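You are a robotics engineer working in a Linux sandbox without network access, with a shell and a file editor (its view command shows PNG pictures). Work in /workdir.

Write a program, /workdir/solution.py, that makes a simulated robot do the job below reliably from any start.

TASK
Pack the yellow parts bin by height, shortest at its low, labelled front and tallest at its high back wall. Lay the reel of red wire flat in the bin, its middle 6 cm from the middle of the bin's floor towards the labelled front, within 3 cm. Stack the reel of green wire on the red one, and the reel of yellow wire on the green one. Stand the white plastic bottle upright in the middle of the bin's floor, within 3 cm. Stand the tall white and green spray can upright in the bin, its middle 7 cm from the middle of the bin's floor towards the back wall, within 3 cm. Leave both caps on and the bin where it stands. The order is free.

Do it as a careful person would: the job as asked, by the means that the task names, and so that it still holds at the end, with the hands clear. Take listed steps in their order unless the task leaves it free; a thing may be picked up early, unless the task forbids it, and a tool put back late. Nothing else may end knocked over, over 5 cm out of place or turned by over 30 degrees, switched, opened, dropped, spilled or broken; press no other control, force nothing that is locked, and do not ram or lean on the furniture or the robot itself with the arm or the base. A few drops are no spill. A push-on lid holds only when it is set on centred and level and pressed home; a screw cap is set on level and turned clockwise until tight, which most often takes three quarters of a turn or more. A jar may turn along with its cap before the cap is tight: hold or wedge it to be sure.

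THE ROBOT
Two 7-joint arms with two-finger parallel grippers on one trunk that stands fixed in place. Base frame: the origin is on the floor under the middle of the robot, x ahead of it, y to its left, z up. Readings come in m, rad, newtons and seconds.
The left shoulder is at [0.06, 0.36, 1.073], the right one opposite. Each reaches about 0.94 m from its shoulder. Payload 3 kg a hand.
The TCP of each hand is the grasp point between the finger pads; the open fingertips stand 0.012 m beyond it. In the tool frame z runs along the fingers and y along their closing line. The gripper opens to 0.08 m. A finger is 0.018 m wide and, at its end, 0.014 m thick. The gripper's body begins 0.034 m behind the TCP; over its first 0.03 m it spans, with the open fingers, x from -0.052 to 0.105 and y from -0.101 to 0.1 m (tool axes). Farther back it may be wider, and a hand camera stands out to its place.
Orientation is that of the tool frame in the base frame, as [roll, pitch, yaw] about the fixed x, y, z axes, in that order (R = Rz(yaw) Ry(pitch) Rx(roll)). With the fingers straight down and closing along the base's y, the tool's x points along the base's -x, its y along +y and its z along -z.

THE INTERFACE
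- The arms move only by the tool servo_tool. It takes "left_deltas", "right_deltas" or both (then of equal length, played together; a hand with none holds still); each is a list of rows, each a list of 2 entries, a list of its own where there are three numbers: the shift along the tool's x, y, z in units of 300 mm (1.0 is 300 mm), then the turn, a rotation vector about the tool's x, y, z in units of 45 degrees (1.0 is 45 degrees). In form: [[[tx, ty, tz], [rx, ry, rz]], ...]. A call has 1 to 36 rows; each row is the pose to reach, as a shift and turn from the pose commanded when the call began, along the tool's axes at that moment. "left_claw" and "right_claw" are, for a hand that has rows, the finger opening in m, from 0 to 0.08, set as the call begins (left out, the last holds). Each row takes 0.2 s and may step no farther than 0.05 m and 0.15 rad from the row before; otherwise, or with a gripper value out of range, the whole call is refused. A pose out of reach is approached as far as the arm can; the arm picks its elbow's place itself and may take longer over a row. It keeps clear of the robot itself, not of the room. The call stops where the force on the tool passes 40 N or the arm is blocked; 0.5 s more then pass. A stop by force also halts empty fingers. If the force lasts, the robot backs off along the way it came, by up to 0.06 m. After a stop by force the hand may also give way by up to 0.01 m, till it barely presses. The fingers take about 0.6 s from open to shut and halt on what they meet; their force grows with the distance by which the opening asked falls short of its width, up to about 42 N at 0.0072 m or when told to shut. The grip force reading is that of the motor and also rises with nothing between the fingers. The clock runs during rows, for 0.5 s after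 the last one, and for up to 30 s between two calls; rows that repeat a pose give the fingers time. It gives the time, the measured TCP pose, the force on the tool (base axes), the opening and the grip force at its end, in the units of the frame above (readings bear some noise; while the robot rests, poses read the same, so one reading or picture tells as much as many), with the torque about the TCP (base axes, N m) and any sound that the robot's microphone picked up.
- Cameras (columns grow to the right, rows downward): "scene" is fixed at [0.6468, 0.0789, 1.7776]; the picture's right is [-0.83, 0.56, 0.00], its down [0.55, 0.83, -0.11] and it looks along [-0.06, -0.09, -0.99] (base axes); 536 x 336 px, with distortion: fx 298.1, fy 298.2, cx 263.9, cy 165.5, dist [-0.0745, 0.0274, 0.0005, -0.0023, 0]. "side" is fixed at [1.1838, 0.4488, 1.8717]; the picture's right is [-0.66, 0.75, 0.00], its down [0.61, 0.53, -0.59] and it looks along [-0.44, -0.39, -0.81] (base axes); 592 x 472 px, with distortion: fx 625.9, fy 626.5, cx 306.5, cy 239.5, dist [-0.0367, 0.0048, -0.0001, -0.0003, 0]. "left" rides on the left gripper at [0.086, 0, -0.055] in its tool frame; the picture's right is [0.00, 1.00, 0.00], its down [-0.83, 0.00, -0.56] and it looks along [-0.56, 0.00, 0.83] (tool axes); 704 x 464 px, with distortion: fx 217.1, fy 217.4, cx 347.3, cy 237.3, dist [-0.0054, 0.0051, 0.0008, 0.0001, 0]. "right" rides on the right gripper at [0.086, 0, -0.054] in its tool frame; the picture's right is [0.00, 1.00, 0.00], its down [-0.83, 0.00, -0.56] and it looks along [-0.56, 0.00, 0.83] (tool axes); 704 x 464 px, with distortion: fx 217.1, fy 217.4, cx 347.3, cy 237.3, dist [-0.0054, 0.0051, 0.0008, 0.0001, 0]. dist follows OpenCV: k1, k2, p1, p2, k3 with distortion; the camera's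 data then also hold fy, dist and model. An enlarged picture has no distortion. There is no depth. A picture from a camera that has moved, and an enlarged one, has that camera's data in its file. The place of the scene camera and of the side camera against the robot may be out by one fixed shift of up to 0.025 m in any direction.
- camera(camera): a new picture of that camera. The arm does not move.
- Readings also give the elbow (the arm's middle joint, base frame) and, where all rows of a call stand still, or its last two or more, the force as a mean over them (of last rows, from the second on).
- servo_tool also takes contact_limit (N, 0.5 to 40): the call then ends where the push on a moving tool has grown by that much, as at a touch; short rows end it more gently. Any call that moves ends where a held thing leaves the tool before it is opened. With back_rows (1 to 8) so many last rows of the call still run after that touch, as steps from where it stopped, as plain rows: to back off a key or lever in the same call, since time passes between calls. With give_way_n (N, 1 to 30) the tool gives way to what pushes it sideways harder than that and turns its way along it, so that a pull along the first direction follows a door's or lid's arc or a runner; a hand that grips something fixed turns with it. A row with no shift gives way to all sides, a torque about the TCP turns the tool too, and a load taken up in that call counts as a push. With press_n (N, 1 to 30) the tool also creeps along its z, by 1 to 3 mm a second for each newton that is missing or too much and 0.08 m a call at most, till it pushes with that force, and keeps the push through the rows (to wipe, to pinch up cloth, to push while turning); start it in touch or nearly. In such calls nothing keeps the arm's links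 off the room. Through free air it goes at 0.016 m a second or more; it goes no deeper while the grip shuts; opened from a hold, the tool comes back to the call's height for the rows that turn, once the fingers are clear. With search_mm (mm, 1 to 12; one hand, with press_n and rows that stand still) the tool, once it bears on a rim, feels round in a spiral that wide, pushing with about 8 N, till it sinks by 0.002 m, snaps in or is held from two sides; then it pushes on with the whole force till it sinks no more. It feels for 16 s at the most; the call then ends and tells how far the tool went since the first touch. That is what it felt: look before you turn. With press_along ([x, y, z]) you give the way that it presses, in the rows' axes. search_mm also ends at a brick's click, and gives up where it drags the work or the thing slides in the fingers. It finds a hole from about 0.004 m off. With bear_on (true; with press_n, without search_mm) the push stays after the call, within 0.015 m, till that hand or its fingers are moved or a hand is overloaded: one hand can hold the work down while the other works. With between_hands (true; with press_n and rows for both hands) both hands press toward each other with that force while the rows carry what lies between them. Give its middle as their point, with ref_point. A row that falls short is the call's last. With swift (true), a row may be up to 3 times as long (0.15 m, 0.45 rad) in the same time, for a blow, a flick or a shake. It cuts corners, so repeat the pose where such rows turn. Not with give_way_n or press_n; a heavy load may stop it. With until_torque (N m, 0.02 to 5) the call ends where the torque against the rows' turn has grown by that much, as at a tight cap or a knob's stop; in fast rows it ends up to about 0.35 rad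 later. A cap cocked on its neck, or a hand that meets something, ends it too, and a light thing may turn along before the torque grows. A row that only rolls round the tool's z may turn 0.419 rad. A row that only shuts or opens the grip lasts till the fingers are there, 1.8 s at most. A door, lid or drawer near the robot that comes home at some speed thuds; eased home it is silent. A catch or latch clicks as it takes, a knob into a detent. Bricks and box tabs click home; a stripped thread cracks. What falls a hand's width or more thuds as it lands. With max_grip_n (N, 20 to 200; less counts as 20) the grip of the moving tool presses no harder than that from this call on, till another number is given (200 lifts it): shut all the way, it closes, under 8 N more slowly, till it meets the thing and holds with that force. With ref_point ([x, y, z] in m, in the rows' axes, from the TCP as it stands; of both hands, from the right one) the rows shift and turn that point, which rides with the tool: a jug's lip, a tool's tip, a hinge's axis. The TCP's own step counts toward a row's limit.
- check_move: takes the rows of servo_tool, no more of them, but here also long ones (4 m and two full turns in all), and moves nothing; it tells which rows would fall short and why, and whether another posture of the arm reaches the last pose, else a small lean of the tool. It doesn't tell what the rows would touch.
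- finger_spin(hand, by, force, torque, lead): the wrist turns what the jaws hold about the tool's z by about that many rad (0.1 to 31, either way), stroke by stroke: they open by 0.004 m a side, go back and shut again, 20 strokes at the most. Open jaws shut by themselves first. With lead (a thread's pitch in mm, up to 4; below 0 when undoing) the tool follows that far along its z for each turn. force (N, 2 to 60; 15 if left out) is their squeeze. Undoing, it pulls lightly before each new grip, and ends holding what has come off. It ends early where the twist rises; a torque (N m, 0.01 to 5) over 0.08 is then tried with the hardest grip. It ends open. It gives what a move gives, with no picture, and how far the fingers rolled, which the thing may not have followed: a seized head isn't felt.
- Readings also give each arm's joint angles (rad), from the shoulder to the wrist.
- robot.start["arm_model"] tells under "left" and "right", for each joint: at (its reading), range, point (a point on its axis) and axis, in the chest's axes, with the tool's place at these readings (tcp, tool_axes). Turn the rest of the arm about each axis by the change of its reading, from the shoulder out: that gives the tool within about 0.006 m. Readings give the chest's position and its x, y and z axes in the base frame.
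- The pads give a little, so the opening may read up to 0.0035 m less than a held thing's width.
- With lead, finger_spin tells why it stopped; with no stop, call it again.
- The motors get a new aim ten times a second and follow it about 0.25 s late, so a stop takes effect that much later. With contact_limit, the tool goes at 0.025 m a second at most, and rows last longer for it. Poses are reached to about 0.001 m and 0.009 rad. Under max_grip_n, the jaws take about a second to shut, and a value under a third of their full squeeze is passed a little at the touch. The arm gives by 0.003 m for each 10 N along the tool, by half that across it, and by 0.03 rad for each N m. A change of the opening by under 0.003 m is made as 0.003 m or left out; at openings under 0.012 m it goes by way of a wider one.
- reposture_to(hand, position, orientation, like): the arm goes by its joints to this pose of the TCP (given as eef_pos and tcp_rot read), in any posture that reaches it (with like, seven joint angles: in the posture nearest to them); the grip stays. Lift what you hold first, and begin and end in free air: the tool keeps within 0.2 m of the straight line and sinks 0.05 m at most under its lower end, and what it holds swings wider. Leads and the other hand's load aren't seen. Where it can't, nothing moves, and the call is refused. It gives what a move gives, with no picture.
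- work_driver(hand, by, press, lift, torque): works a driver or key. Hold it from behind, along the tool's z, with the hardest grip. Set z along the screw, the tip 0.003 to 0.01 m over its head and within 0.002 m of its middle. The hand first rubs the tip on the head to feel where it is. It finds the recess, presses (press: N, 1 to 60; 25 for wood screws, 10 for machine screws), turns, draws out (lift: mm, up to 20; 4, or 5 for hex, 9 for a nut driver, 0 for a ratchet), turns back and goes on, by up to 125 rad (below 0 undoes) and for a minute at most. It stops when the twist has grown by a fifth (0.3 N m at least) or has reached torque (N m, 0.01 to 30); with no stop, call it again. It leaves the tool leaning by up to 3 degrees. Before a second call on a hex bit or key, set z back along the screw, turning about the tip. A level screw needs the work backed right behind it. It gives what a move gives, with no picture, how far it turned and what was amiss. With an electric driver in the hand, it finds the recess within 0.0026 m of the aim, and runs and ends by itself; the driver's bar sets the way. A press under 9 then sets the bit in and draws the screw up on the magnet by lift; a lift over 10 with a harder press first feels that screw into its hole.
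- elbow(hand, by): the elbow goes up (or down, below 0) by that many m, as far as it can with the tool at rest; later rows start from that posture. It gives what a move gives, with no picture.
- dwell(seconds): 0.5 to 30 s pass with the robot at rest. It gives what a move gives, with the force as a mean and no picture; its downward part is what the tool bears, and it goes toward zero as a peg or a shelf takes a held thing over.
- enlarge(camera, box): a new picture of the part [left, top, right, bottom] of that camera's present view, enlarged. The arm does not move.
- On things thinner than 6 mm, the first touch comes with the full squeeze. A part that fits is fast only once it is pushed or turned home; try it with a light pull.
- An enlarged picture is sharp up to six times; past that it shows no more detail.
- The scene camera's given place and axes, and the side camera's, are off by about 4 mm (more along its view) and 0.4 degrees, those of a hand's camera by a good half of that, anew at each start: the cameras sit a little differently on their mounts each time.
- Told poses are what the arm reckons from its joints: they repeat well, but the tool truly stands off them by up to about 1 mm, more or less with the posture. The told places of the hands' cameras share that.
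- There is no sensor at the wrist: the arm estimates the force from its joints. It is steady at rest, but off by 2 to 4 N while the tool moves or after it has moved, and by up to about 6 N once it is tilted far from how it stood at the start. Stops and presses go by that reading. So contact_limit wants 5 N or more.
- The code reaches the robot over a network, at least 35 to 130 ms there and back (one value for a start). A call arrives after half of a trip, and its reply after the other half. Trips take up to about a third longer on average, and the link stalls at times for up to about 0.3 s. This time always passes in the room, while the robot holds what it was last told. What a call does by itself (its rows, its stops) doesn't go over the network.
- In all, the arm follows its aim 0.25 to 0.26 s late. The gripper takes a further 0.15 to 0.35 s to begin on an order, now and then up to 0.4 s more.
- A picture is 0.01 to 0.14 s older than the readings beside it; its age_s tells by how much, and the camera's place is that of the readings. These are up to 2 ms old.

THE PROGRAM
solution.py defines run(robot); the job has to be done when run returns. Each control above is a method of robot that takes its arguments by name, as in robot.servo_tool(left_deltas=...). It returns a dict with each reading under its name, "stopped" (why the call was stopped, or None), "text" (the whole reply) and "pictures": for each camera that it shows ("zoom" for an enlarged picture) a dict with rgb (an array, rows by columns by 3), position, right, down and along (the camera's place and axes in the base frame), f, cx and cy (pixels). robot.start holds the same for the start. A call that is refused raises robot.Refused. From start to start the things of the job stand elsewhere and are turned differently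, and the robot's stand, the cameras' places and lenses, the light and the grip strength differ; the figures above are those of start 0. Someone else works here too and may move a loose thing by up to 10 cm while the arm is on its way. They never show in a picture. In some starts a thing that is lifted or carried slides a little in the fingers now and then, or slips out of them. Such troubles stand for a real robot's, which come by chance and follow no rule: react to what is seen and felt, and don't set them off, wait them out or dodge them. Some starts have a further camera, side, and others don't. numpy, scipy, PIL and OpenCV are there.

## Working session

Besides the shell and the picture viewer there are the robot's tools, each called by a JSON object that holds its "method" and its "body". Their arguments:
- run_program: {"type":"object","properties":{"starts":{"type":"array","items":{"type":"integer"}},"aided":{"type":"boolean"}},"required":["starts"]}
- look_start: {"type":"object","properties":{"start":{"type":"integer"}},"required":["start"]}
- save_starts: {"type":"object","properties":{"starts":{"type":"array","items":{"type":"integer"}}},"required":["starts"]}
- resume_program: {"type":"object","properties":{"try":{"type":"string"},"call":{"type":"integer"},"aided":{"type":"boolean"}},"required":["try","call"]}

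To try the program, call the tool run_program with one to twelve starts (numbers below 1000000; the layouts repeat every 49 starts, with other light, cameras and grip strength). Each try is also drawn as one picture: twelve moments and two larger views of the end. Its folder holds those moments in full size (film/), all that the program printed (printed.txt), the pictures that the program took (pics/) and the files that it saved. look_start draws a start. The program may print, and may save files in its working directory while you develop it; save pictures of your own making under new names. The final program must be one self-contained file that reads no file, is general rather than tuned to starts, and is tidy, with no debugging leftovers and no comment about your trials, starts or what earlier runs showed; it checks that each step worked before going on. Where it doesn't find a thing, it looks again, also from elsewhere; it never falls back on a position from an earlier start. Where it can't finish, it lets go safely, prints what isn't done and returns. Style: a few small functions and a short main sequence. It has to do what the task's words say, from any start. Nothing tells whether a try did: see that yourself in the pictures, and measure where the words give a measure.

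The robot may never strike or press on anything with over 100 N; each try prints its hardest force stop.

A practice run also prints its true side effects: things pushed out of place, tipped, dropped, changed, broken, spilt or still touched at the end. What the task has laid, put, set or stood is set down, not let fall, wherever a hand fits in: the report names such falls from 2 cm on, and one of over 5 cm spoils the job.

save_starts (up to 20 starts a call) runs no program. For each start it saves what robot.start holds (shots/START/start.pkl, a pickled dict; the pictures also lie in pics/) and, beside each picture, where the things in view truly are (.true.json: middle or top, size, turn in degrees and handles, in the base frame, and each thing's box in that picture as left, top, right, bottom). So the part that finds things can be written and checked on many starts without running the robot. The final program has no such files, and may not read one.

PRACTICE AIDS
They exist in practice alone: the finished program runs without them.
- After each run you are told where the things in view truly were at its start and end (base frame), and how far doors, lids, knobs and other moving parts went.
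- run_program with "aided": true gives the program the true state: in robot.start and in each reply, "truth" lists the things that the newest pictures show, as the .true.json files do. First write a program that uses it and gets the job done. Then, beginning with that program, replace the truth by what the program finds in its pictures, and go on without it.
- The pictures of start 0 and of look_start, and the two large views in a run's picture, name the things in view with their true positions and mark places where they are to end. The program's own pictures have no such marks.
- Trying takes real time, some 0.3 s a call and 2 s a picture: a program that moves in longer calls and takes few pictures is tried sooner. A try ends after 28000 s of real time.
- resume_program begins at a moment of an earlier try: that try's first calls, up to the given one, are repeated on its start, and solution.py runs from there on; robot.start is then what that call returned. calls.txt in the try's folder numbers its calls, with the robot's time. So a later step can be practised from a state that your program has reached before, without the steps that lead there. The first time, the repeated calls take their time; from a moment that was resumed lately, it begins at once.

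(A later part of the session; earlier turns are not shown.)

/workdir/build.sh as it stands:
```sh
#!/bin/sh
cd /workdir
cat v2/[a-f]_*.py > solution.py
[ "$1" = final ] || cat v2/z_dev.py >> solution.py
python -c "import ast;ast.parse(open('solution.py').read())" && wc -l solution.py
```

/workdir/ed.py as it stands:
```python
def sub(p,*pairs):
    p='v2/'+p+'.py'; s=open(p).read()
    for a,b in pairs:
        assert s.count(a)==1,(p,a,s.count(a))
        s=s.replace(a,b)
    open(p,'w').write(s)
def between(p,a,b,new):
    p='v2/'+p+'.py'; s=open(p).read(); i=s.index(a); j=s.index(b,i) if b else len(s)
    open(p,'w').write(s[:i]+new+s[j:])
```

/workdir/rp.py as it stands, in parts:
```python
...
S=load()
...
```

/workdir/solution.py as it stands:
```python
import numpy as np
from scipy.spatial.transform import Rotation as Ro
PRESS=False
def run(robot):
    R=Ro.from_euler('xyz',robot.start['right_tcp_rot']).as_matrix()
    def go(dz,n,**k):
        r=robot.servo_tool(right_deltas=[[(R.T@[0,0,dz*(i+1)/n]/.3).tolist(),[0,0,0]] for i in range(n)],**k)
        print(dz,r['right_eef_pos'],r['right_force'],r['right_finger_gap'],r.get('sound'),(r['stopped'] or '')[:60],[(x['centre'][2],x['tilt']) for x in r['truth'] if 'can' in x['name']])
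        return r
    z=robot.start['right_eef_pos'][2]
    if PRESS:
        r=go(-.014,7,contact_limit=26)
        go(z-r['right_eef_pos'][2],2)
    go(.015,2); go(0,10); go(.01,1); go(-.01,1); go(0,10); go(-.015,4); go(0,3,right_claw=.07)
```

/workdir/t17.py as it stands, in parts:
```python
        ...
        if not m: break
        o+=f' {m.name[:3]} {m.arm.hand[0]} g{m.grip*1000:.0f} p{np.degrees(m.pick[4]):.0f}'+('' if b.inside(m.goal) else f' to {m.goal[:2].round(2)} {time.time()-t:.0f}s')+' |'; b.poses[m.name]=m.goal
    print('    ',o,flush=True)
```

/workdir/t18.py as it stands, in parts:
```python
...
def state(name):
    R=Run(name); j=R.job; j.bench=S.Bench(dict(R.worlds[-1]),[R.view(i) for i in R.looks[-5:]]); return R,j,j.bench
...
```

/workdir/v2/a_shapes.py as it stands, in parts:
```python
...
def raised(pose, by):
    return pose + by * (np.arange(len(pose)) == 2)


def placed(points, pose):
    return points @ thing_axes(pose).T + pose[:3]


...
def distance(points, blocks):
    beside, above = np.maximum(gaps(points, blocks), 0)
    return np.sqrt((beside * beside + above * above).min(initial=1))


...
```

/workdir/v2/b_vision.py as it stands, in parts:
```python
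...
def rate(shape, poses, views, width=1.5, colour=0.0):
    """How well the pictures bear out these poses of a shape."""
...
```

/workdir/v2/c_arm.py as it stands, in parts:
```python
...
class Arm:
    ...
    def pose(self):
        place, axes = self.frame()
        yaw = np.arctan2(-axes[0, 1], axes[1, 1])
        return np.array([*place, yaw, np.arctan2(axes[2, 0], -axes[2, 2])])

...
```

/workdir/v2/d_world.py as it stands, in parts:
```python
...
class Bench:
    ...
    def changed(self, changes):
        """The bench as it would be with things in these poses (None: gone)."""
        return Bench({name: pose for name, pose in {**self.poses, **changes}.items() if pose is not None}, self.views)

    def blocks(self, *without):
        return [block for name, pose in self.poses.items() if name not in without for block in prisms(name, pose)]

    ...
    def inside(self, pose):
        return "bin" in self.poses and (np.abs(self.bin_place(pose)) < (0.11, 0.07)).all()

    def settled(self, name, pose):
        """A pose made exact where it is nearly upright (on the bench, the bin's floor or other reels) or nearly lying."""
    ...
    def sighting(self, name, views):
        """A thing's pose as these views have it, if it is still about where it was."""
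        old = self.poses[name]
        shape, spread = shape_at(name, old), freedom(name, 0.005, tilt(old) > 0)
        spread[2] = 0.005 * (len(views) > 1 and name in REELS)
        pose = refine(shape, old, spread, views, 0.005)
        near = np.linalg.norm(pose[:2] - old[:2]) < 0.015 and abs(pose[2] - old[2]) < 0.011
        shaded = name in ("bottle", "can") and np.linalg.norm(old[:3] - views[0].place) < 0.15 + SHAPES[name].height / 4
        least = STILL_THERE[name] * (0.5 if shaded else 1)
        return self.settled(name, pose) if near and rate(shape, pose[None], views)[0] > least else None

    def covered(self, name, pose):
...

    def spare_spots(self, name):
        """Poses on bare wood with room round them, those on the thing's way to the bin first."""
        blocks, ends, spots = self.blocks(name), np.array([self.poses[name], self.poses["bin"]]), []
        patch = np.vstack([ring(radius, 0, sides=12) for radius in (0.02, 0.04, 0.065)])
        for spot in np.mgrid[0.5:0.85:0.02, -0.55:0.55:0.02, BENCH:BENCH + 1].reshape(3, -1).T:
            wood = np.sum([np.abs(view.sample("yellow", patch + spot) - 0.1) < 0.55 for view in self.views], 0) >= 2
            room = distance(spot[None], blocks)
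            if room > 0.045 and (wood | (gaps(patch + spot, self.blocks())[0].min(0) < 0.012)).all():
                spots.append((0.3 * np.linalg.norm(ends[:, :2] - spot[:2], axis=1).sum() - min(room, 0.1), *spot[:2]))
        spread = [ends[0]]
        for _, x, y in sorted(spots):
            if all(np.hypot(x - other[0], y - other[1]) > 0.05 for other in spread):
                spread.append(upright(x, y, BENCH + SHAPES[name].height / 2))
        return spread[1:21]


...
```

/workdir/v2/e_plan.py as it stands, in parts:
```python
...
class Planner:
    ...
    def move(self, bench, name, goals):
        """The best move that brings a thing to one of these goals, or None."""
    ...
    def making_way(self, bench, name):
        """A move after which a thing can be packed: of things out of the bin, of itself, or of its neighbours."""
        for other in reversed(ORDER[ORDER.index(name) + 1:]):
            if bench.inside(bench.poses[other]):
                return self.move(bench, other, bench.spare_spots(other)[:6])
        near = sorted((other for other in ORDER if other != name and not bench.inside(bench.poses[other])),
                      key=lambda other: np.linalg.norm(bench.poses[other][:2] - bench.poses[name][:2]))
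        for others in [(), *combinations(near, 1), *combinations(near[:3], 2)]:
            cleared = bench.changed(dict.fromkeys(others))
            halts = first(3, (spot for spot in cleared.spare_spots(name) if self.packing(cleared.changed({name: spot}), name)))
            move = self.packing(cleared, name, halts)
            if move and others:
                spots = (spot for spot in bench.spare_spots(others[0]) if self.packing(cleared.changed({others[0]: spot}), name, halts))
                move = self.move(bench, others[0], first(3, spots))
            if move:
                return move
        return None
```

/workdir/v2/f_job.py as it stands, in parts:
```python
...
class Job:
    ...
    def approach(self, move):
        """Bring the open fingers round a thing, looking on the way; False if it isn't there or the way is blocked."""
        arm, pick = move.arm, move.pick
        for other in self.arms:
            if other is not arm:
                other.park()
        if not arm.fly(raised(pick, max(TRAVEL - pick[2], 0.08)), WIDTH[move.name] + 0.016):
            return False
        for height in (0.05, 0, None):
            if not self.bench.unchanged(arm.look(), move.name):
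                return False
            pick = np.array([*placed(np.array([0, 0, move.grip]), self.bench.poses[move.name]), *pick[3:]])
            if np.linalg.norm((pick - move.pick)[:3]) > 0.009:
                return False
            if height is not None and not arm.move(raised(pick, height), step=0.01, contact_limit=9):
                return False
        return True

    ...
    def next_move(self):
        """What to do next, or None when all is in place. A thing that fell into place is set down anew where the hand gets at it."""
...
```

```bash
cd /workdir && python - <<'E'
from ed import *
sub('d_world',('''        shaded = name in ("bottle", "can") and np.linalg.norm(old[:3] - views[0].place) < 0.15 + SHAPES[name].height / 4
        least = STILL_THERE[name] * (0.5 if shaded else 1)
        return self.settled(name, pose) if near and rate(shape, pose[None], views)[0] > least else None
''','''        return self.settled(name, pose) if near and rate(shape, pose[None], views)[0] > STILL_THERE[name] else None
'''),('def spare_spots(self, name):','def spare_spots(self, name, *gone):'),('self.blocks(name), np.array','self.blocks(name, *gone), np.array'))
sub('e_plan',('cleared.spare_spots(name) if','bench.spare_spots(name, *others) if'))
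sub('f_job',('(0.05, 0, None)','(0.05, 0)'),('''            if np.linalg.norm((pick - move.pick)[:3]) > 0.009:
                return False
            if height is not None and not arm.move(raised(pick, height), step=0.01, contact_limit=9):
''','''            if np.linalg.norm((pick - move.pick)[:3]) > 0.009 or not arm.move(raised(pick, height), step=0.01, contact_limit=9):
'''))
E
cat > t19.py <<'E'
# lying things on the bench: can they be planned?
from t18 import *
rng=np.random.default_rng(int(sys.argv[1])); name=sys.argv[2]
for run in ['011_start59','011_start61','011_start63','011_start64','011_start68','010_start49']:
    R,j,b0=state(run); w0=R.worlds[R.looks[3]]
    for k in range(3):
        b=b0.changed({n:w0[n] for n in S.ORDER[S.ORDER.index(name):]})
        while True:
            way=rng.uniform(0,6.3); p=np.array([*w0[name][:2]+rng.normal(0,.05,2)+(0,.04),.78,-1.57*np.sin(way),1.57*np.cos(way),way+(np.pi/2 if rng.random()<.3 else 0)]); p=b.settled(name,p)
            pts=S.placed(S.SHAPES[name].skin,p)
            if S.distance(pts,b.blocks(name))>0.003 and pts[:,0].min()>.6 and not b.inside(p): break
        b.poses[name]=p; j.bench=b; o=f'{run} {p[:2].round(2)} h{np.degrees(way):.0f}:'
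        for k in range(6):
            t=time.time()
            try: m=j.next_move()
            except S.Stuck as e: o+=f' STUCK {e} {time.time()-t:.0f}s'; break
            if not m: break
            o+=f' {m.name[:3]} {m.arm.hand[0]} p{np.degrees(m.pick[4]):.0f}>{np.degrees(m.put[4]):.0f}'+('' if b.inside(m.goal) else f' to {m.goal[:2].round(2)} {time.time()-t:.0f}s')+' |'; b.poses[m.name]=m.goal
        print(o,flush=True)
E
(timeout 560 python t19.py 0 bottle > /tmp/a.txt 2>&1 &) ; timeout 560 python t19.py 1 can > /tmp/b.txt 2>&1; sleep 2; cat /tmp/a.txt /tmp/b.txt
```

```text
011_start59 [ 0.82 -0.08] h230: STUCK the hand can't get at the bottle 5s
011_start59 [ 0.77 -0.14] h196: STUCK the hand can't get at the bottle 6s
011_start59 [ 0.82 -0.17] h309: STUCK the hand can't get at the bottle 6s
011_start61 [ 0.81 -0.1 ] h10: STUCK the hand can't get at the bottle 7s
011_start61 [ 0.75 -0.1 ] h222: bot r p-33>57 to [ 0.7  -0.13] 4s | bot r p0>0 | can r p-20>-20 |
011_start61 [ 0.75 -0.12] h247: bot r p48>-42 | can r p-20>-20 |
011_start63 [ 0.78 -0.11] h49: STUCK the hand can't get at the bottle 8s
011_start63 [ 0.75 -0.08] h175: STUCK the hand can't get at the bottle 8s
011_start63 [ 0.82 -0.1 ] h30: STUCK the hand can't get at the bottle 8s
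011_start64 [ 0.84 -0.4 ] h316: STUCK the hand can't get at the bottle 6s
011_start64 [ 0.84 -0.39] h163: bot r p33>-57 to [ 0.78 -0.29] 4s | bot r p0>0 | can r p-20>-20 |
011_start64 [ 0.75 -0.25] h146: bot r p48>-42 | can r p-20>-20 |
011_start59 [ 0.81 -0.26] h185: can r p-10>80 to [ 0.8  -0.21] 3s | can r p-33>-33 |
011_start59 [ 0.79 -0.3 ] h113: can r p10>-80 to [ 0.78 -0.21] 3s | can r p-33>-33 |
011_start59 [ 0.78 -0.27] h198: can r p-10>80 to [ 0.78 -0.21] 3s | can r p-33>-33 |
011_start61 [ 0.71 -0.32] h280: can r p-10>80 to [ 0.72 -0.19] 4s | can r p-20>-20 |
011_start61 [ 0.65 -0.35] h275: can r p-10>80 to [ 0.68 -0.15] 4s | can r p-20>-20 |
011_start61 [ 0.65 -0.41] h95: can r p10>-80 to [ 0.68 -0.19] 4s | can r p-20>-20 |
011_start63 [ 0.69 -0.19] h228: can r p-10>80 to [ 0.74 -0.17] 4s | can r p-20>-20 |
011_start63 [ 0.81 -0.33] h161: can r p-10>80 to [ 0.78 -0.21] 3s | can r p-20>-20 |
011_start63 [ 0.82 -0.19] h80: STUCK the hand can't get at the can 4s
011_start64 [ 0.88 -0.03] h218: STUCK the hand can't get at the can 3s
011_start64 [ 0.76 -0.13] h104: can r p0>-90 to [ 0.7  -0.13] 4s | can r p-20>-20 |
011_start64 [ 0.74 -0.14] h348: can r p-10>80 to [ 0.72 -0.19] 4s | can r p-20>-20 |
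011_start68 [ 0.78 -0.21] h221: can r p-10>80 to [ 0.7  -0.21] 4s | can r p-20>-20 |
011_start68 [ 0.77 -0.19] h206: can r p-10>80 to [ 0.7  -0.21] 3s | can r p-20>-20 |
011_start68 [ 0.78 -0.14] h184: can r p-10>80 to [ 0.74 -0.19] 4s | can r p-20>-20 |
010_start49 [ 0.66 -0.46] h288: can r p-10>80 to [ 0.68 -0.29] 4s | can r p33>33 |
010_start49 [ 0.77 -0.39] h35: can r p10>-80 to [ 0.76 -0.31] 3s | can r p-33>-33 |
010_start49 [ 0.69 -0.4 ] h139: can r p10>-80 to [ 0.7  -0.17] 4s | can r p33>33 |
```

```bash
cd /workdir && ./build.sh
```

```text
960 solution.py
```

{"method": "run_program", "body": {"starts": [66,67,86,69,70,71,72,73,74,75], "aided": true}}

```text
start 66: the program ran to its end; ended at 1076 s after 405 calls; force stops 0; side effects: none; picture: runs/014_start66/film.png
truly, at the start (base frame, m): red wire reel middle [0.597, -0.327, 0.772], turned 116.0 degrees; parts bin top [0.643, 0.003, 0.764], turned -40.0 degrees; green wire reel middle [0.573, -0.205, 0.772], turned 137.0 degrees; yellow wire reel middle [0.603, 0.284, 0.772], turned 67.0 degrees; alcohol bottle middle [0.673, -0.235, 0.818], turned -59.0 degrees; activator can middle [0.668, -0.514, 0.837], turned 3.0 degrees; parts bin middle [0.643, 0.003, 0.822], turned -40.0 degrees; lid middle [0.673, -0.235, 0.87], turned -59.0 degrees; radio aerial middle [0.823, 0.123, 0.859], turned to 0.6 degrees (shut -45.0, open 3.0); can cap middle [0.668, -0.514, 0.92], turned 3.0 degrees; motor lead middle [0.847, 0.185, 0.863], turned to -0.0 degrees (shut 0.0, open 60.0); rear wheel middle [0.832, 0.168, 0.796], turned to 0.0 degrees (shut 0.0, open 360.0); cab door middle [0.841, 0.292, 0.862], turned to 0.0 degrees (shut 0.0, open 65.0); battery socket middle [0.871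, 0.157, 0.869], turned to 0.0 degrees (shut -25.0, open 0.0); video loom middle [0.887, 0.199, 0.898], turned to -0.0 degrees (shut -25.0, open 25.0); video lead middle [0.899, 0.211, 0.935], turned to 0.0 degrees (shut -50.0, open 50.0)
truly, at the end (base frame, m): red wire reel middle [0.622, -0.047, 0.776], turned 177.0 degrees; parts bin top [0.643, 0.003, 0.764], turned -40.0 degrees; green wire reel middle [0.627, -0.044, 0.8], turned 78.0 degrees; yellow wire reel middle [0.628, -0.047, 0.824], turned 30.0 degrees; alcohol bottle middle [0.646, 0.009, 0.822], turned -38.0 degrees; activator can middle [0.692, 0.057, 0.841], turned -49.0 degrees
truly, parts that move: radio aerial turns from -45 (shut) to 3 (open) degrees: 0.6 at the start, 0.6 to 0.6 on the way, 0.6 at the end; motor lead turns from 0 (shut) to 60 (open) degrees: -0 at the start, -0 to -0 on the way, -0 at the end; rear wheel turns from 0 (shut) to 360 (open) degrees: 0 at the start, 0 to 0 on the way, 0 at the end; cab door turns from 0 (shut) to 65 (open) degrees: 0 at the start, 0 to 0 on the way, 0 at the end; battery socket turns from -25 (shut) to 0 (open) degrees: 0 at the start, 0 to 0 on the way, 0 at the end; video loom turns from -25 (shut) to 25 (open) degrees: -0 at the start, -0 to -0 on the way, -0 at the end; video lead turns from -50 (shut) to 50 (open) degrees: 0 at the start, 0 to 0 on the way, 0 at the end; truck camera turns from 0 (shut) to 48 (open) degrees: -0 at the start, -0 to -0 on the way, -0 at the end
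The bin is packed.

start 67: the program ran to its end; ended at 215 s after 85 calls; force stops 0; side effects: none; picture: runs/014_start67/film.png
truly, at the start (base frame, m): red wire reel middle [0.718, -0.329, 0.772], turned 68.0 degrees; parts bin top [0.76, 0.0, 0.764], turned -90.0 degrees; green wire reel middle [0.695, -0.17, 0.772], turned -112.0 degrees; yellow wire reel middle [0.735, 0.147, 0.772], turned 111.0 degrees; alcohol bottle middle [0.754, -0.42, 0.818], turned -122.0 degrees; activator can middle [0.82, -0.331, 0.837], turned -176.0 degrees; parts bin middle [0.76, 0.0, 0.822], turned -90.0 degrees; lid middle [0.754, -0.42, 0.87], turned -122.0 degrees; can cap middle [0.82, -0.331, 0.92], turned -176.0 degrees; radio aerial middle [0.923, 0.123, 0.859], turned to 0.6 degrees (shut -45.0, open 3.0)
truly, at the end (base frame, m): red wire reel middle [0.709, -0.017, 0.776], turned 179.0 degrees; parts bin top [0.76, 0.0, 0.764], turned -90.0 degrees; green wire reel middle [0.714, -0.018, 0.8], turned -111.0 degrees; yellow wire reel middle [0.711, -0.024, 0.824], turned 91.0 degrees; alcohol bottle middle [0.77, 0.0, 0.822], turned -81.0 degrees; activator can middle [0.833, 0.002, 0.841], turned -156.0 degrees
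truly, parts that move: radio aerial turns from -45 (shut) to 3 (open) degrees: 0.6 at the start, 0.6 to 0.6 on the way, 0.6 at the end; cab door turns from 0 (shut) to 65 (open) degrees: 0 at the start, 0 to 0 on the way, 0 at the end; truck camera turns from 0 (shut) to 48 (open) degrees: -0 at the start, -0 to -0 on the way, -0 at the end; cooling fan turns from 0 (shut) to 360 (open) degrees: 0 at the start, 0 to 0 on the way, 0 at the end; motor lead turns from 0 (shut) to 60 (open) degrees: -0 at the start, -0 to -0 on the way, -0 at the end; video lead turns from -50 (shut) to 50 (open) degrees: 0 at the start, 0 to 0 on the way, 0 at the end; video loom turns from -25 (shut) to 25 (open) degrees: -0 at the start, -0 to -0 on the way, -0 at the end; battery socket turns from -25 (shut) to 0 (open) degrees: 0 at the start, 0 to 0 on the way, 0 at the end
The bin is packed.

start 86: the program ran to its end; ended at 232 s after 93 calls; force stops 0; side effects: none; picture: runs/014_start86/film.png
truly, at the start (base frame, m): red wire reel middle [0.706, -0.27, 0.772], turned -144.0 degrees; parts bin top [0.743, 0.087, 0.764], turned -118.0 degrees; green wire reel middle [0.689, -0.108, 0.772], turned -118.0 degrees; yellow wire reel middle [0.724, 0.333, 0.772], turned -158.0 degrees; alcohol bottle middle [0.816, -0.127, 0.818], turned -2.0 degrees; activator can middle [0.838, -0.283, 0.837], turned -176.0 degrees; parts bin middle [0.743, 0.087, 0.822], turned -118.0 degrees; lid middle [0.816, -0.127, 0.87], turned -2.0 degrees; radio aerial middle [0.923, 0.223, 0.859], turned to 0.6 degrees (shut -45.0, open 3.0); can cap middle [0.838, -0.283, 0.92], turned -176.0 degrees; motor lead middle [0.947, 0.286, 0.863], turned to -0.0 degrees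 (shut 0.0, open 60.0); cab door middle [0.941, 0.392, 0.862], turned to 0.0 degrees (shut 0.0, open 65.0); battery socket middle [0.971, 0.257, 0.869], turned to 0.0 degrees (shut -25.0, open 0.0); video lead middle [0.999, 0.311, 0.935], turned to 0.0 degrees (shut -50.0, open 50.0); video loom middle [0.987, 0.299, 0.898], turned to -0.0 degrees (shut -25.0, open 25.0); cooling fan middle [1.0, 0.347, 0.946], turned to 0.0 degrees (shut 0.0, open 360.0)
truly, at the end (base frame, m): red wire reel middle [0.705, 0.126, 0.776], turned -28.0 degrees; green wire reel middle [0.711, 0.125, 0.8], turned -95.0 degrees; yellow wire reel middle [0.711, 0.126, 0.824], turned -175.0 degrees; alcohol bottle middle [0.751, 0.084, 0.822], turned 61.0 degrees; activator can middle [0.803, 0.052, 0.841], turned -152.0 degrees
truly, parts that move: radio aerial turns from -45 (shut) to 3 (open) degrees: 0.6 at the start, 0.6 to 0.6 on the way, 0.6 at the end; motor lead turns from 0 (shut) to 60 (open) degrees: -0 at the start, -0 to -0 on the way, -0 at the end; cab door turns from 0 (shut) to 65 (open) degrees: 0 at the start, 0 to 0 on the way, 0 at the end; battery socket turns from -25 (shut) to 0 (open) degrees: 0 at the start, 0 to 0 on the way, 0 at the end; video lead turns from -50 (shut) to 50 (open) degrees: 0 at the start, 0 to 0 on the way, 0 at the end; video loom turns from -25 (shut) to 25 (open) degrees: -0 at the start, -0 to -0 on the way, -0 at the end; cooling fan turns from 0 (shut) to 360 (open) degrees: 0 at the start, 0 to 0 on the way, 0 at the end; rear wheel turns from 0 (shut) to 360 (open) degrees: 0 at the start, 0 to 0 on the way, 0 at the end
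The bin is packed.

start 69: the program ran to its end; ended at 248 s after 101 calls; force stops 0; side effects: none; picture: runs/014_start69/film.png
truly, at the start (base frame, m): red wire reel middle [0.631, -0.272, 0.772], turned -112.0 degrees; parts bin top [0.71, 0.1, 0.764], turned -90.0 degrees; green wire reel middle [0.649, -0.164, 0.772], turned 38.0 degrees; yellow wire reel middle [0.678, 0.329, 0.772], turned -160.0 degrees; alcohol bottle middle [0.69, -0.034, 0.818], turned -91.0 degrees; activator can middle [0.71, -0.375, 0.837], turned -97.0 degrees; can cap middle [0.71, -0.375, 0.92], turned -97.0 degrees; lid middle [0.69, -0.034, 0.87], turned -91.0 degrees; parts bin middle [0.71, 0.1, 0.822], turned -90.0 degrees; radio aerial middle [0.873, 0.223, 0.859], turned to 0.6 degrees (shut -45.0, open 3.0); motor lead middle [0.897, 0.285, 0.863], turned to -0.0 degrees (shut 0.0, open 60.0); cab door middle [0.891, 0.392, 0.862], turned to 0.0 degrees (shut 0.0, open 65.0); battery socket middle [0.921, 0.257, 0.869], turned to 0.0 degrees (shut -25.0, open 0.0); rear wheel middle [0.882, 0.268, 0.796], turned to 0.0 degrees (shut 0.0, open 360.0); video loom middle [0.937, 0.299, 0.898], turned to -0.0 degrees (shut -25.0, open 25.0); video lead middle [0.949, 0.311, 0.935], turned to 0.0 degrees (shut -50.0, open 50.0)
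truly, at the end (base frame, m): red wire reel middle [0.662, 0.084, 0.776], turned -92.0 degrees; parts bin top [0.71, 0.1, 0.764], turned -90.0 degrees; green wire reel middle [0.666, 0.08, 0.8], turned -11.0 degrees; yellow wire reel middle [0.664, 0.078, 0.824], turned -171.0 degrees; alcohol bottle middle [0.72, 0.097, 0.822], turned -90.0 degrees; activator can middle [0.784, 0.099, 0.841], turned -66.0 degrees
truly, parts that move: radio aerial turns from -45 (shut) to 3 (open) degrees: 0.6 at the start, 0.6 to 0.6 on the way, 0.6 at the end; motor lead turns from 0 (shut) to 60 (open) degrees: -0 at the start, -0 to -0 on the way, -0 at the end; cab door turns from 0 (shut) to 65 (open) degrees: 0 at the start, 0 to 0 on the way, 0 at the end; battery socket turns from -25 (shut) to 0 (open) degrees: 0 at the start, 0 to 0 on the way, 0 at the end; rear wheel turns from 0 (shut) to 360 (open) degrees: 0 at the start, 0 to 0 on the way, 0 at the end; video loom turns from -25 (shut) to 25 (open) degrees: -0 at the start, -0 to -0 on the way, -0 at the end; video lead turns from -50 (shut) to 50 (open) degrees: 0 at the start, 0 to 0 on the way, 0 at the end; cooling fan turns from 0 (shut) to 360 (open) degrees: 0 at the start, 0 to 0 on the way, 0 at the end
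The bin is packed.

start 70: the program ran to its end; ended at 500 s after 231 calls; force stops 0; side effects: activator/cap was pushed out of place; activator/cap came off; picture: runs/014_start70/film.png
truly, at the start (base frame, m): red wire reel middle [0.645, -0.32, 0.772], turned -166.0 degrees; parts bin top [0.71, 0.05, 0.764], turned -90.0 degrees; green wire reel middle [0.651, -0.196, 0.772], turned -17.0 degrees; yellow wire reel middle [0.671, 0.221, 0.772], turned -138.0 degrees; alcohol bottle middle [0.761, -0.218, 0.818], turned 177.0 degrees; activator can middle [0.766, -0.334, 0.837], turned -108.0 degrees; can cap middle [0.766, -0.334, 0.92], turned -108.0 degrees; parts bin middle [0.71, 0.05, 0.822], turned -90.0 degrees; lid middle [0.761, -0.218, 0.87], turned 177.0 degrees; radio aerial middle [0.873, 0.173, 0.859], turned to 0.6 degrees (shut -45.0, open 3.0); motor lead middle [0.897, 0.236, 0.863], turned to -0.0 degrees (shut 0.0, open 60.0); battery socket middle [0.921, 0.207, 0.869], turned to 0.0 degrees (shut -25.0, open 0.0); video lead middle [0.949, 0.261, 0.935], turned to 0.0 degrees (shut -50.0, open 50.0); video loom middle [0.937, 0.249, 0.898], turned to -0.0 degrees (shut -25.0, open 25.0); cooling fan middle [0.95, 0.297, 0.946], turned to 0.0 degrees (shut 0.0, open 360.0); rear wheel middle [0.881, 0.218, 0.796], turned to 0.0 degrees (shut 0.0, open 360.0)
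truly, at the end (base frame, m): red wire reel middle [0.66, 0.036, 0.776], turned -86.0 degrees; parts bin top [0.71, 0.05, 0.764], turned -90.0 degrees; green wire reel middle [0.665, 0.036, 0.8], turned 72.0 degrees; yellow wire reel middle [0.663, 0.037, 0.824], turned 21.0 degrees; alcohol bottle middle [0.719, 0.052, 0.822], turned -84.0 degrees; activator can middle [0.711, -0.149, 0.837], turned 168.0 degrees
truly, parts that move: radio aerial turns from -45 (shut) to 3 (open) degrees: 0.6 at the start, 0.6 to 0.6 on the way, 0.6 at the end; motor lead turns from 0 (shut) to 60 (open) degrees: -0 at the start, -0 to -0 on the way, -0 at the end; battery socket turns from -25 (shut) to 0 (open) degrees: 0 at the start, 0 to 0 on the way, 0 at the end; video lead turns from -50 (shut) to 50 (open) degrees: 0 at the start, 0 to 0 on the way, 0 at the end; video loom turns from -25 (shut) to 25 (open) degrees: -0 at the start, -0 to -0 on the way, -0 at the end; cooling fan turns from 0 (shut) to 360 (open) degrees: 0 at the start, 0 to 0 on the way, 0 at the end; rear wheel turns from 0 (shut) to 360 (open) degrees: 0 at the start, 0 to 0 on the way, 0 at the end; truck camera turns from 0 (shut) to 48 (open) degrees: -0 at the start, -0 to -0 on the way, -0 at the end
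Stopped: the hand can't get at the can
Not done: can

start 71: the program ran to its end; ended at 312 s after 120 calls; force stops 0; side effects: none; picture: runs/014_start71/film.png
truly, at the start (base frame, m): red wire reel middle [0.671, -0.258, 0.772], turned 44.0 degrees; parts bin top [0.76, 0.05, 0.764], turned -90.0 degrees; green wire reel middle [0.674, -0.113, 0.772], turned 33.0 degrees; yellow wire reel middle [0.705, 0.334, 0.772], turned 102.0 degrees; alcohol bottle middle [0.784, -0.089, 0.818], turned 179.0 degrees; activator can middle [0.846, -0.339, 0.837], turned -73.0 degrees; can cap middle [0.846, -0.339, 0.92], turned -73.0 degrees; lid middle [0.784, -0.089, 0.87], turned 179.0 degrees; parts bin middle [0.76, 0.05, 0.822], turned -90.0 degrees; radio aerial middle [0.923, 0.173, 0.859], turned to 0.6 degrees (shut -45.0, open 3.0); motor lead middle [0.947, 0.235, 0.863], turned to -0.0 degrees (shut 0.0, open 60.0); cab door middle [0.941, 0.342, 0.862], turned to 0.0 degrees (shut 0.0, open 65.0); cooling fan middle [1.0, 0.297, 0.946], turned to 0.0 degrees (shut 0.0, open 360.0); video lead middle [0.999, 0.261, 0.935], turned to 0.0 degrees (shut -50.0, open 50.0); video loom middle [0.987, 0.249, 0.898], turned to -0.0 degrees (shut -25.0, open 25.0); battery socket middle [0.971, 0.207, 0.869], turned to 0.0 degrees (shut -25.0, open 0.0)
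truly, at the end (base frame, m): red wire reel middle [0.708, 0.064, 0.776], turned 24.0 degrees; green wire reel middle [0.712, 0.068, 0.8], turned 99.0 degrees; yellow wire reel middle [0.708, 0.067, 0.824], turned 26.0 degrees; alcohol bottle middle [0.766, 0.05, 0.822], turned -90.0 degrees; activator can middle [0.832, 0.051, 0.841], turned -42.0 degrees
truly, parts that move: radio aerial turns from -45 (shut) to 3 (open) degrees: 0.6 at the start, 0.6 to 0.6 on the way, 0.6 at the end; motor lead turns from 0 (shut) to 60 (open) degrees: -0 at the start, -0 to -0 on the way, -0 at the end; cab door turns from 0 (shut) to 65 (open) degrees: 0 at the start, 0 to 0 on the way, 0 at the end; cooling fan turns from 0 (shut) to 360 (open) degrees: 0 at the start, 0 to 0 on the way, 0 at the end; video lead turns from -50 (shut) to 50 (open) degrees: 0 at the start, 0 to 0 on the way, 0 at the end; video loom turns from -25 (shut) to 25 (open) degrees: -0 at the start, -0 to -0 on the way, -0 at the end; battery socket turns from -25 (shut) to 0 (open) degrees: 0 at the start, 0 to 0 on the way, 0 at the end; truck camera turns from 0 (shut) to 48 (open) degrees: -0 at the start, -0 to -0 on the way, -0 at the end
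The bin is packed.

start 72: the program ran to its end; ended at 325 s after 129 calls; force stops 0; side effects: none; picture: runs/014_start72/film.png
truly, at the start (base frame, m): red wire reel middle [0.681, -0.309, 0.772], turned 155.0 degrees; parts bin top [0.76, 0.05, 0.764], turned -90.0 degrees; green wire reel middle [0.684, -0.164, 0.772], turned -124.0 degrees; yellow wire reel middle [0.701, 0.228, 0.772], turned 19.0 degrees; alcohol bottle middle [0.69, -0.078, 0.818], turned -88.0 degrees; activator can middle [0.829, -0.105, 0.837], turned -173.0 degrees; lid middle [0.69, -0.078, 0.87], turned -88.0 degrees; can cap middle [0.829, -0.105, 0.92], turned -173.0 degrees; parts bin middle [0.76, 0.05, 0.822], turned -90.0 degrees; radio aerial middle [0.923, 0.173, 0.859], turned to 0.6 degrees (shut -45.0, open 3.0); cab door middle [0.941, 0.342, 0.862], turned to 0.0 degrees (shut 0.0, open 65.0); motor lead middle [0.947, 0.235, 0.863], turned to -0.0 degrees (shut 0.0, open 60.0); cooling fan middle [1.0, 0.297, 0.946], turned to 0.0 degrees (shut 0.0, open 360.0); video lead middle [0.999, 0.261, 0.935], turned to 0.0 degrees (shut -50.0, open 50.0); video loom middle [0.987, 0.249, 0.898], turned to -0.0 degrees (shut -25.0, open 25.0); truck camera middle [1.001, 0.344, 0.936], turned to -0.0 degrees (shut 0.0, open 48.0)
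truly, at the end (base frame, m): red wire reel middle [0.71, 0.066, 0.776], turned 75.0 degrees; parts bin top [0.76, 0.05, 0.764], turned -90.0 degrees; green wire reel middle [0.715, 0.065, 0.8], turned -154.0 degrees; yellow wire reel middle [0.712, 0.064, 0.824], turned -11.0 degrees; alcohol bottle middle [0.773, 0.051, 0.822], turned -91.0 degrees; activator can middle [0.836, 0.05, 0.841], turned -163.0 degrees
truly, parts that move: radio aerial turns from -45 (shut) to 3 (open) degrees: 0.6 at the start, 0.6 to 0.6 on the way, 0.6 at the end; cab door turns from 0 (shut) to 65 (open) degrees: 0 at the start, 0 to 0 on the way, 0 at the end; motor lead turns from 0 (shut) to 60 (open) degrees: -0 at the start, -0 to -0 on the way, -0 at the end; cooling fan turns from 0 (shut) to 360 (open) degrees: 0 at the start, 0 to 0 on the way, 0 at the end; video lead turns from -50 (shut) to 50 (open) degrees: 0 at the start, 0 to 0 on the way, 0 at the end; video loom turns from -25 (shut) to 25 (open) degrees: -0 at the start, -0 to -0 on the way, -0 at the end; truck camera turns from 0 (shut) to 48 (open) degrees: -0 at the start, -0 to -0 on the way, -0 at the end; video aerial turns from -50 (shut) to 50 (open) degrees: 0 at the start, 0 to 0 on the way, 0 at the end
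The bin is packed.

start 73: the program ran to its end; ended at 199 s after 82 calls; force stops 0; side effects: none; picture: runs/014_start73/film.png
truly, at the start (base frame, m): red wire reel middle [0.65, -0.284, 0.772], turned 154.0 degrees; parts bin top [0.696, -0.013, 0.764], turned -74.0 degrees; green wire reel middle [0.682, -0.178, 0.772], turned -163.0 degrees; yellow wire reel middle [0.666, 0.144, 0.772], turned 111.0 degrees; alcohol bottle middle [0.78, -0.2, 0.818], turned -90.0 degrees; activator can middle [0.723, -0.537, 0.837], turned -148.0 degrees; can cap middle [0.723, -0.537, 0.92], turned -148.0 degrees; lid middle [0.78, -0.2, 0.87], turned -90.0 degrees; parts bin middle [0.696, -0.013, 0.822], turned -74.0 degrees; fresh paper towel middle [0.9, -0.37, 0.76], its own corners [[0.852, -0.305, 0.76], [0.839, -0.424, 0.76], [0.948, -0.436, 0.76], [0.961, -0.316, 0.76]], 100% lying open; radio aerial middle [0.873, 0.123, 0.859], turned to 0.6 degrees (shut -45.0, open 3.0)
truly, at the end (base frame, m): red wire reel middle [0.652, -0.042, 0.776], turned 140.0 degrees; parts bin top [0.696, -0.013, 0.764], turned -74.0 degrees; green wire reel middle [0.658, -0.042, 0.8], turned -177.0 degrees; yellow wire reel middle [0.657, -0.045, 0.824], turned 87.0 degrees; alcohol bottle middle [0.709, -0.012, 0.822], turned -74.0 degrees; activator can middle [0.766, 0.004, 0.841], turned -102.0 degrees
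truly, parts that move: radio aerial turns from -45 (shut) to 3 (open) degrees: 0.6 at the start, 0.6 to 0.6 on the way, 0.6 at the end; truck camera turns from 0 (shut) to 48 (open) degrees: -0 at the start, -0 to -0 on the way, -0 at the end; cab door turns from 0 (shut) to 65 (open) degrees: 0 at the start, 0 to 0 on the way, 0 at the end; cooling fan turns from 0 (shut) to 360 (open) degrees: 0 at the start, 0 to 0 on the way, 0 at the end; video lead turns from -50 (shut) to 50 (open) degrees: 0 at the start, 0 to 0 on the way, 0 at the end; front wheel turns from 0 (shut) to 360 (open) degrees: 0 at the start, 0 to 0 on the way, 0 at the end; video loom turns from -25 (shut) to 25 (open) degrees: -0 at the start, -0 to -0 on the way, -0 at the end; motor lead turns from 0 (shut) to 60 (open) degrees: -0 at the start, -0 to -0 on the way, -0 at the end
The bin is packed.

start 74: the program ran to its end; ended at 207 s after 82 calls; force stops 0; side effects: none; picture: runs/014_start74/film.png
truly, at the start (base frame, m): red wire reel middle [0.705, -0.255, 0.772], turned -123.0 degrees; parts bin top [0.76, 0.05, 0.764], turned -90.0 degrees; green wire reel middle [0.709, -0.144, 0.772], turned -13.0 degrees; yellow wire reel middle [0.713, 0.317, 0.772], turned 94.0 degrees; alcohol bottle middle [0.718, -0.354, 0.818], turned -79.0 degrees; activator can middle [0.851, -0.089, 0.837], turned -12.0 degrees; lid middle [0.718, -0.354, 0.87], turned -79.0 degrees; parts bin middle [0.76, 0.05, 0.822], turned -90.0 degrees; can cap middle [0.851, -0.089, 0.92], turned -12.0 degrees; radio aerial middle [0.923, 0.173, 0.859], turned to 0.6 degrees (shut -45.0, open 3.0); motor lead middle [0.947, 0.236, 0.863], turned to -0.0 degrees (shut 0.0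, open 60.0)
truly, at the end (base frame, m): red wire reel middle [0.71, 0.066, 0.776], turned 17.0 degrees; parts bin top [0.76, 0.05, 0.764], turned -90.0 degrees; green wire reel middle [0.714, 0.065, 0.8], turned -83.0 degrees; yellow wire reel middle [0.712, 0.066, 0.824], turned 25.0 degrees; alcohol bottle middle [0.769, 0.051, 0.822], turned -88.0 degrees; activator can middle [0.825, 0.049, 0.841], turned -1.0 degrees
truly, parts that move: radio aerial turns from -45 (shut) to 3 (open) degrees: 0.6 at the start, 0.6 to 0.6 on the way, 0.6 at the end; motor lead turns from 0 (shut) to 60 (open) degrees: -0 at the start, -0 to -0 on the way, -0 at the end; cab door turns from 0 (shut) to 65 (open) degrees: 0 at the start, 0 to 0 on the way, 0 at the end; truck camera turns from 0 (shut) to 48 (open) degrees: -0 at the start, -0 to -0 on the way, -0 at the end; cooling fan turns from 0 (shut) to 360 (open) degrees: 0 at the start, 0 to 0 on the way, 0 at the end; video lead turns from -50 (shut) to 50 (open) degrees: 0 at the start, 0 to 0 on the way, 0 at the end; video aerial turns from -50 (shut) to 50 (open) degrees: 0 at the start, 0 to 0 on the way, 0 at the end; battery socket turns from -25 (shut) to 0 (open) degrees: 0 at the start, 0 to 0 on the way, 0 at the end
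The bin is packed.

start 75: the program ran to its end; ended at 292 s after 122 calls; force stops 0; side effects: none; picture: runs/014_start75/film.png
truly, at the start (base frame, m): red wire reel middle [0.64, -0.319, 0.772], turned 13.0 degrees; parts bin top [0.71, 0.05, 0.764], turned -90.0 degrees; green wire reel middle [0.643, -0.149, 0.772], turned 61.0 degrees; yellow wire reel middle [0.684, 0.276, 0.772], turned -116.0 degrees; alcohol bottle middle [0.732, -0.118, 0.818], turned -68.0 degrees; activator can middle [0.797, -0.375, 0.837], turned 92.0 degrees; can cap middle [0.797, -0.375, 0.92], turned 92.0 degrees; radio aerial middle [0.873, 0.173, 0.859], turned to 0.6 degrees (shut -45.0, open 3.0); parts bin middle [0.71, 0.05, 0.822], turned -90.0 degrees; motor lead middle [0.897, 0.235, 0.863], turned to -0.0 degrees (shut 0.0, open 60.0); video lead middle [0.949, 0.261, 0.935], turned to 0.0 degrees (shut -50.0, open 50.0); battery socket middle [0.921, 0.207, 0.869], turned to 0.0 degrees (shut -25.0, open 0.0); video loom middle [0.937, 0.249, 0.898], turned to -0.0 degrees (shut -25.0, open 25.0); cooling fan middle [0.95, 0.297, 0.946], turned to 0.0 degrees (shut 0.0, open 360.0); video aerial middle [0.967, 0.298, 0.961], turned to 0.0 degrees (shut -50.0, open 50.0); cab door middle [0.891, 0.342, 0.862], turned to 0.0 degrees (shut 0.0, open 65.0)
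truly, at the end (base frame, m): red wire reel middle [0.66, 0.065, 0.776], turned 12.0 degrees; parts bin top [0.71, 0.05, 0.764], turned -90.0 degrees; green wire reel middle [0.66, 0.065, 0.8], turned 81.0 degrees; yellow wire reel middle [0.659, 0.064, 0.824], turned -111.0 degrees; alcohol bottle middle [0.716, 0.049, 0.822], turned -88.0 degrees; activator can middle [0.784, 0.05, 0.841], turned 123.0 degrees
truly, parts that move: radio aerial turns from -45 (shut) to 3 (open) degrees: 0.6 at the start, 0.6 to 0.6 on the way, 0.6 at the end; motor lead turns from 0 (shut) to 60 (open) degrees: -0 at the start, -0 to -0 on the way, -0 at the end; video lead turns from -50 (shut) to 50 (open) degrees: 0 at the start, 0 to 0 on the way, 0 at the end; battery socket turns from -25 (shut) to 0 (open) degrees: 0 at the start, 0 to 0 on the way, 0 at the end; video loom turns from -25 (shut) to 25 (open) degrees: -0 at the start, -0 to -0 on the way, -0 at the end; cooling fan turns from 0 (shut) to 360 (open) degrees: 0 at the start, 0 to 0 on the way, 0 at the end; video aerial turns from -50 (shut) to 50 (open) degrees: 0 at the start, 0 to 0 on the way, 0 at the end; cab door turns from 0 (shut) to 65 (open) degrees: 0 at the start, 0 to 0 on the way, 0 at the end
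The bin is packed.
```

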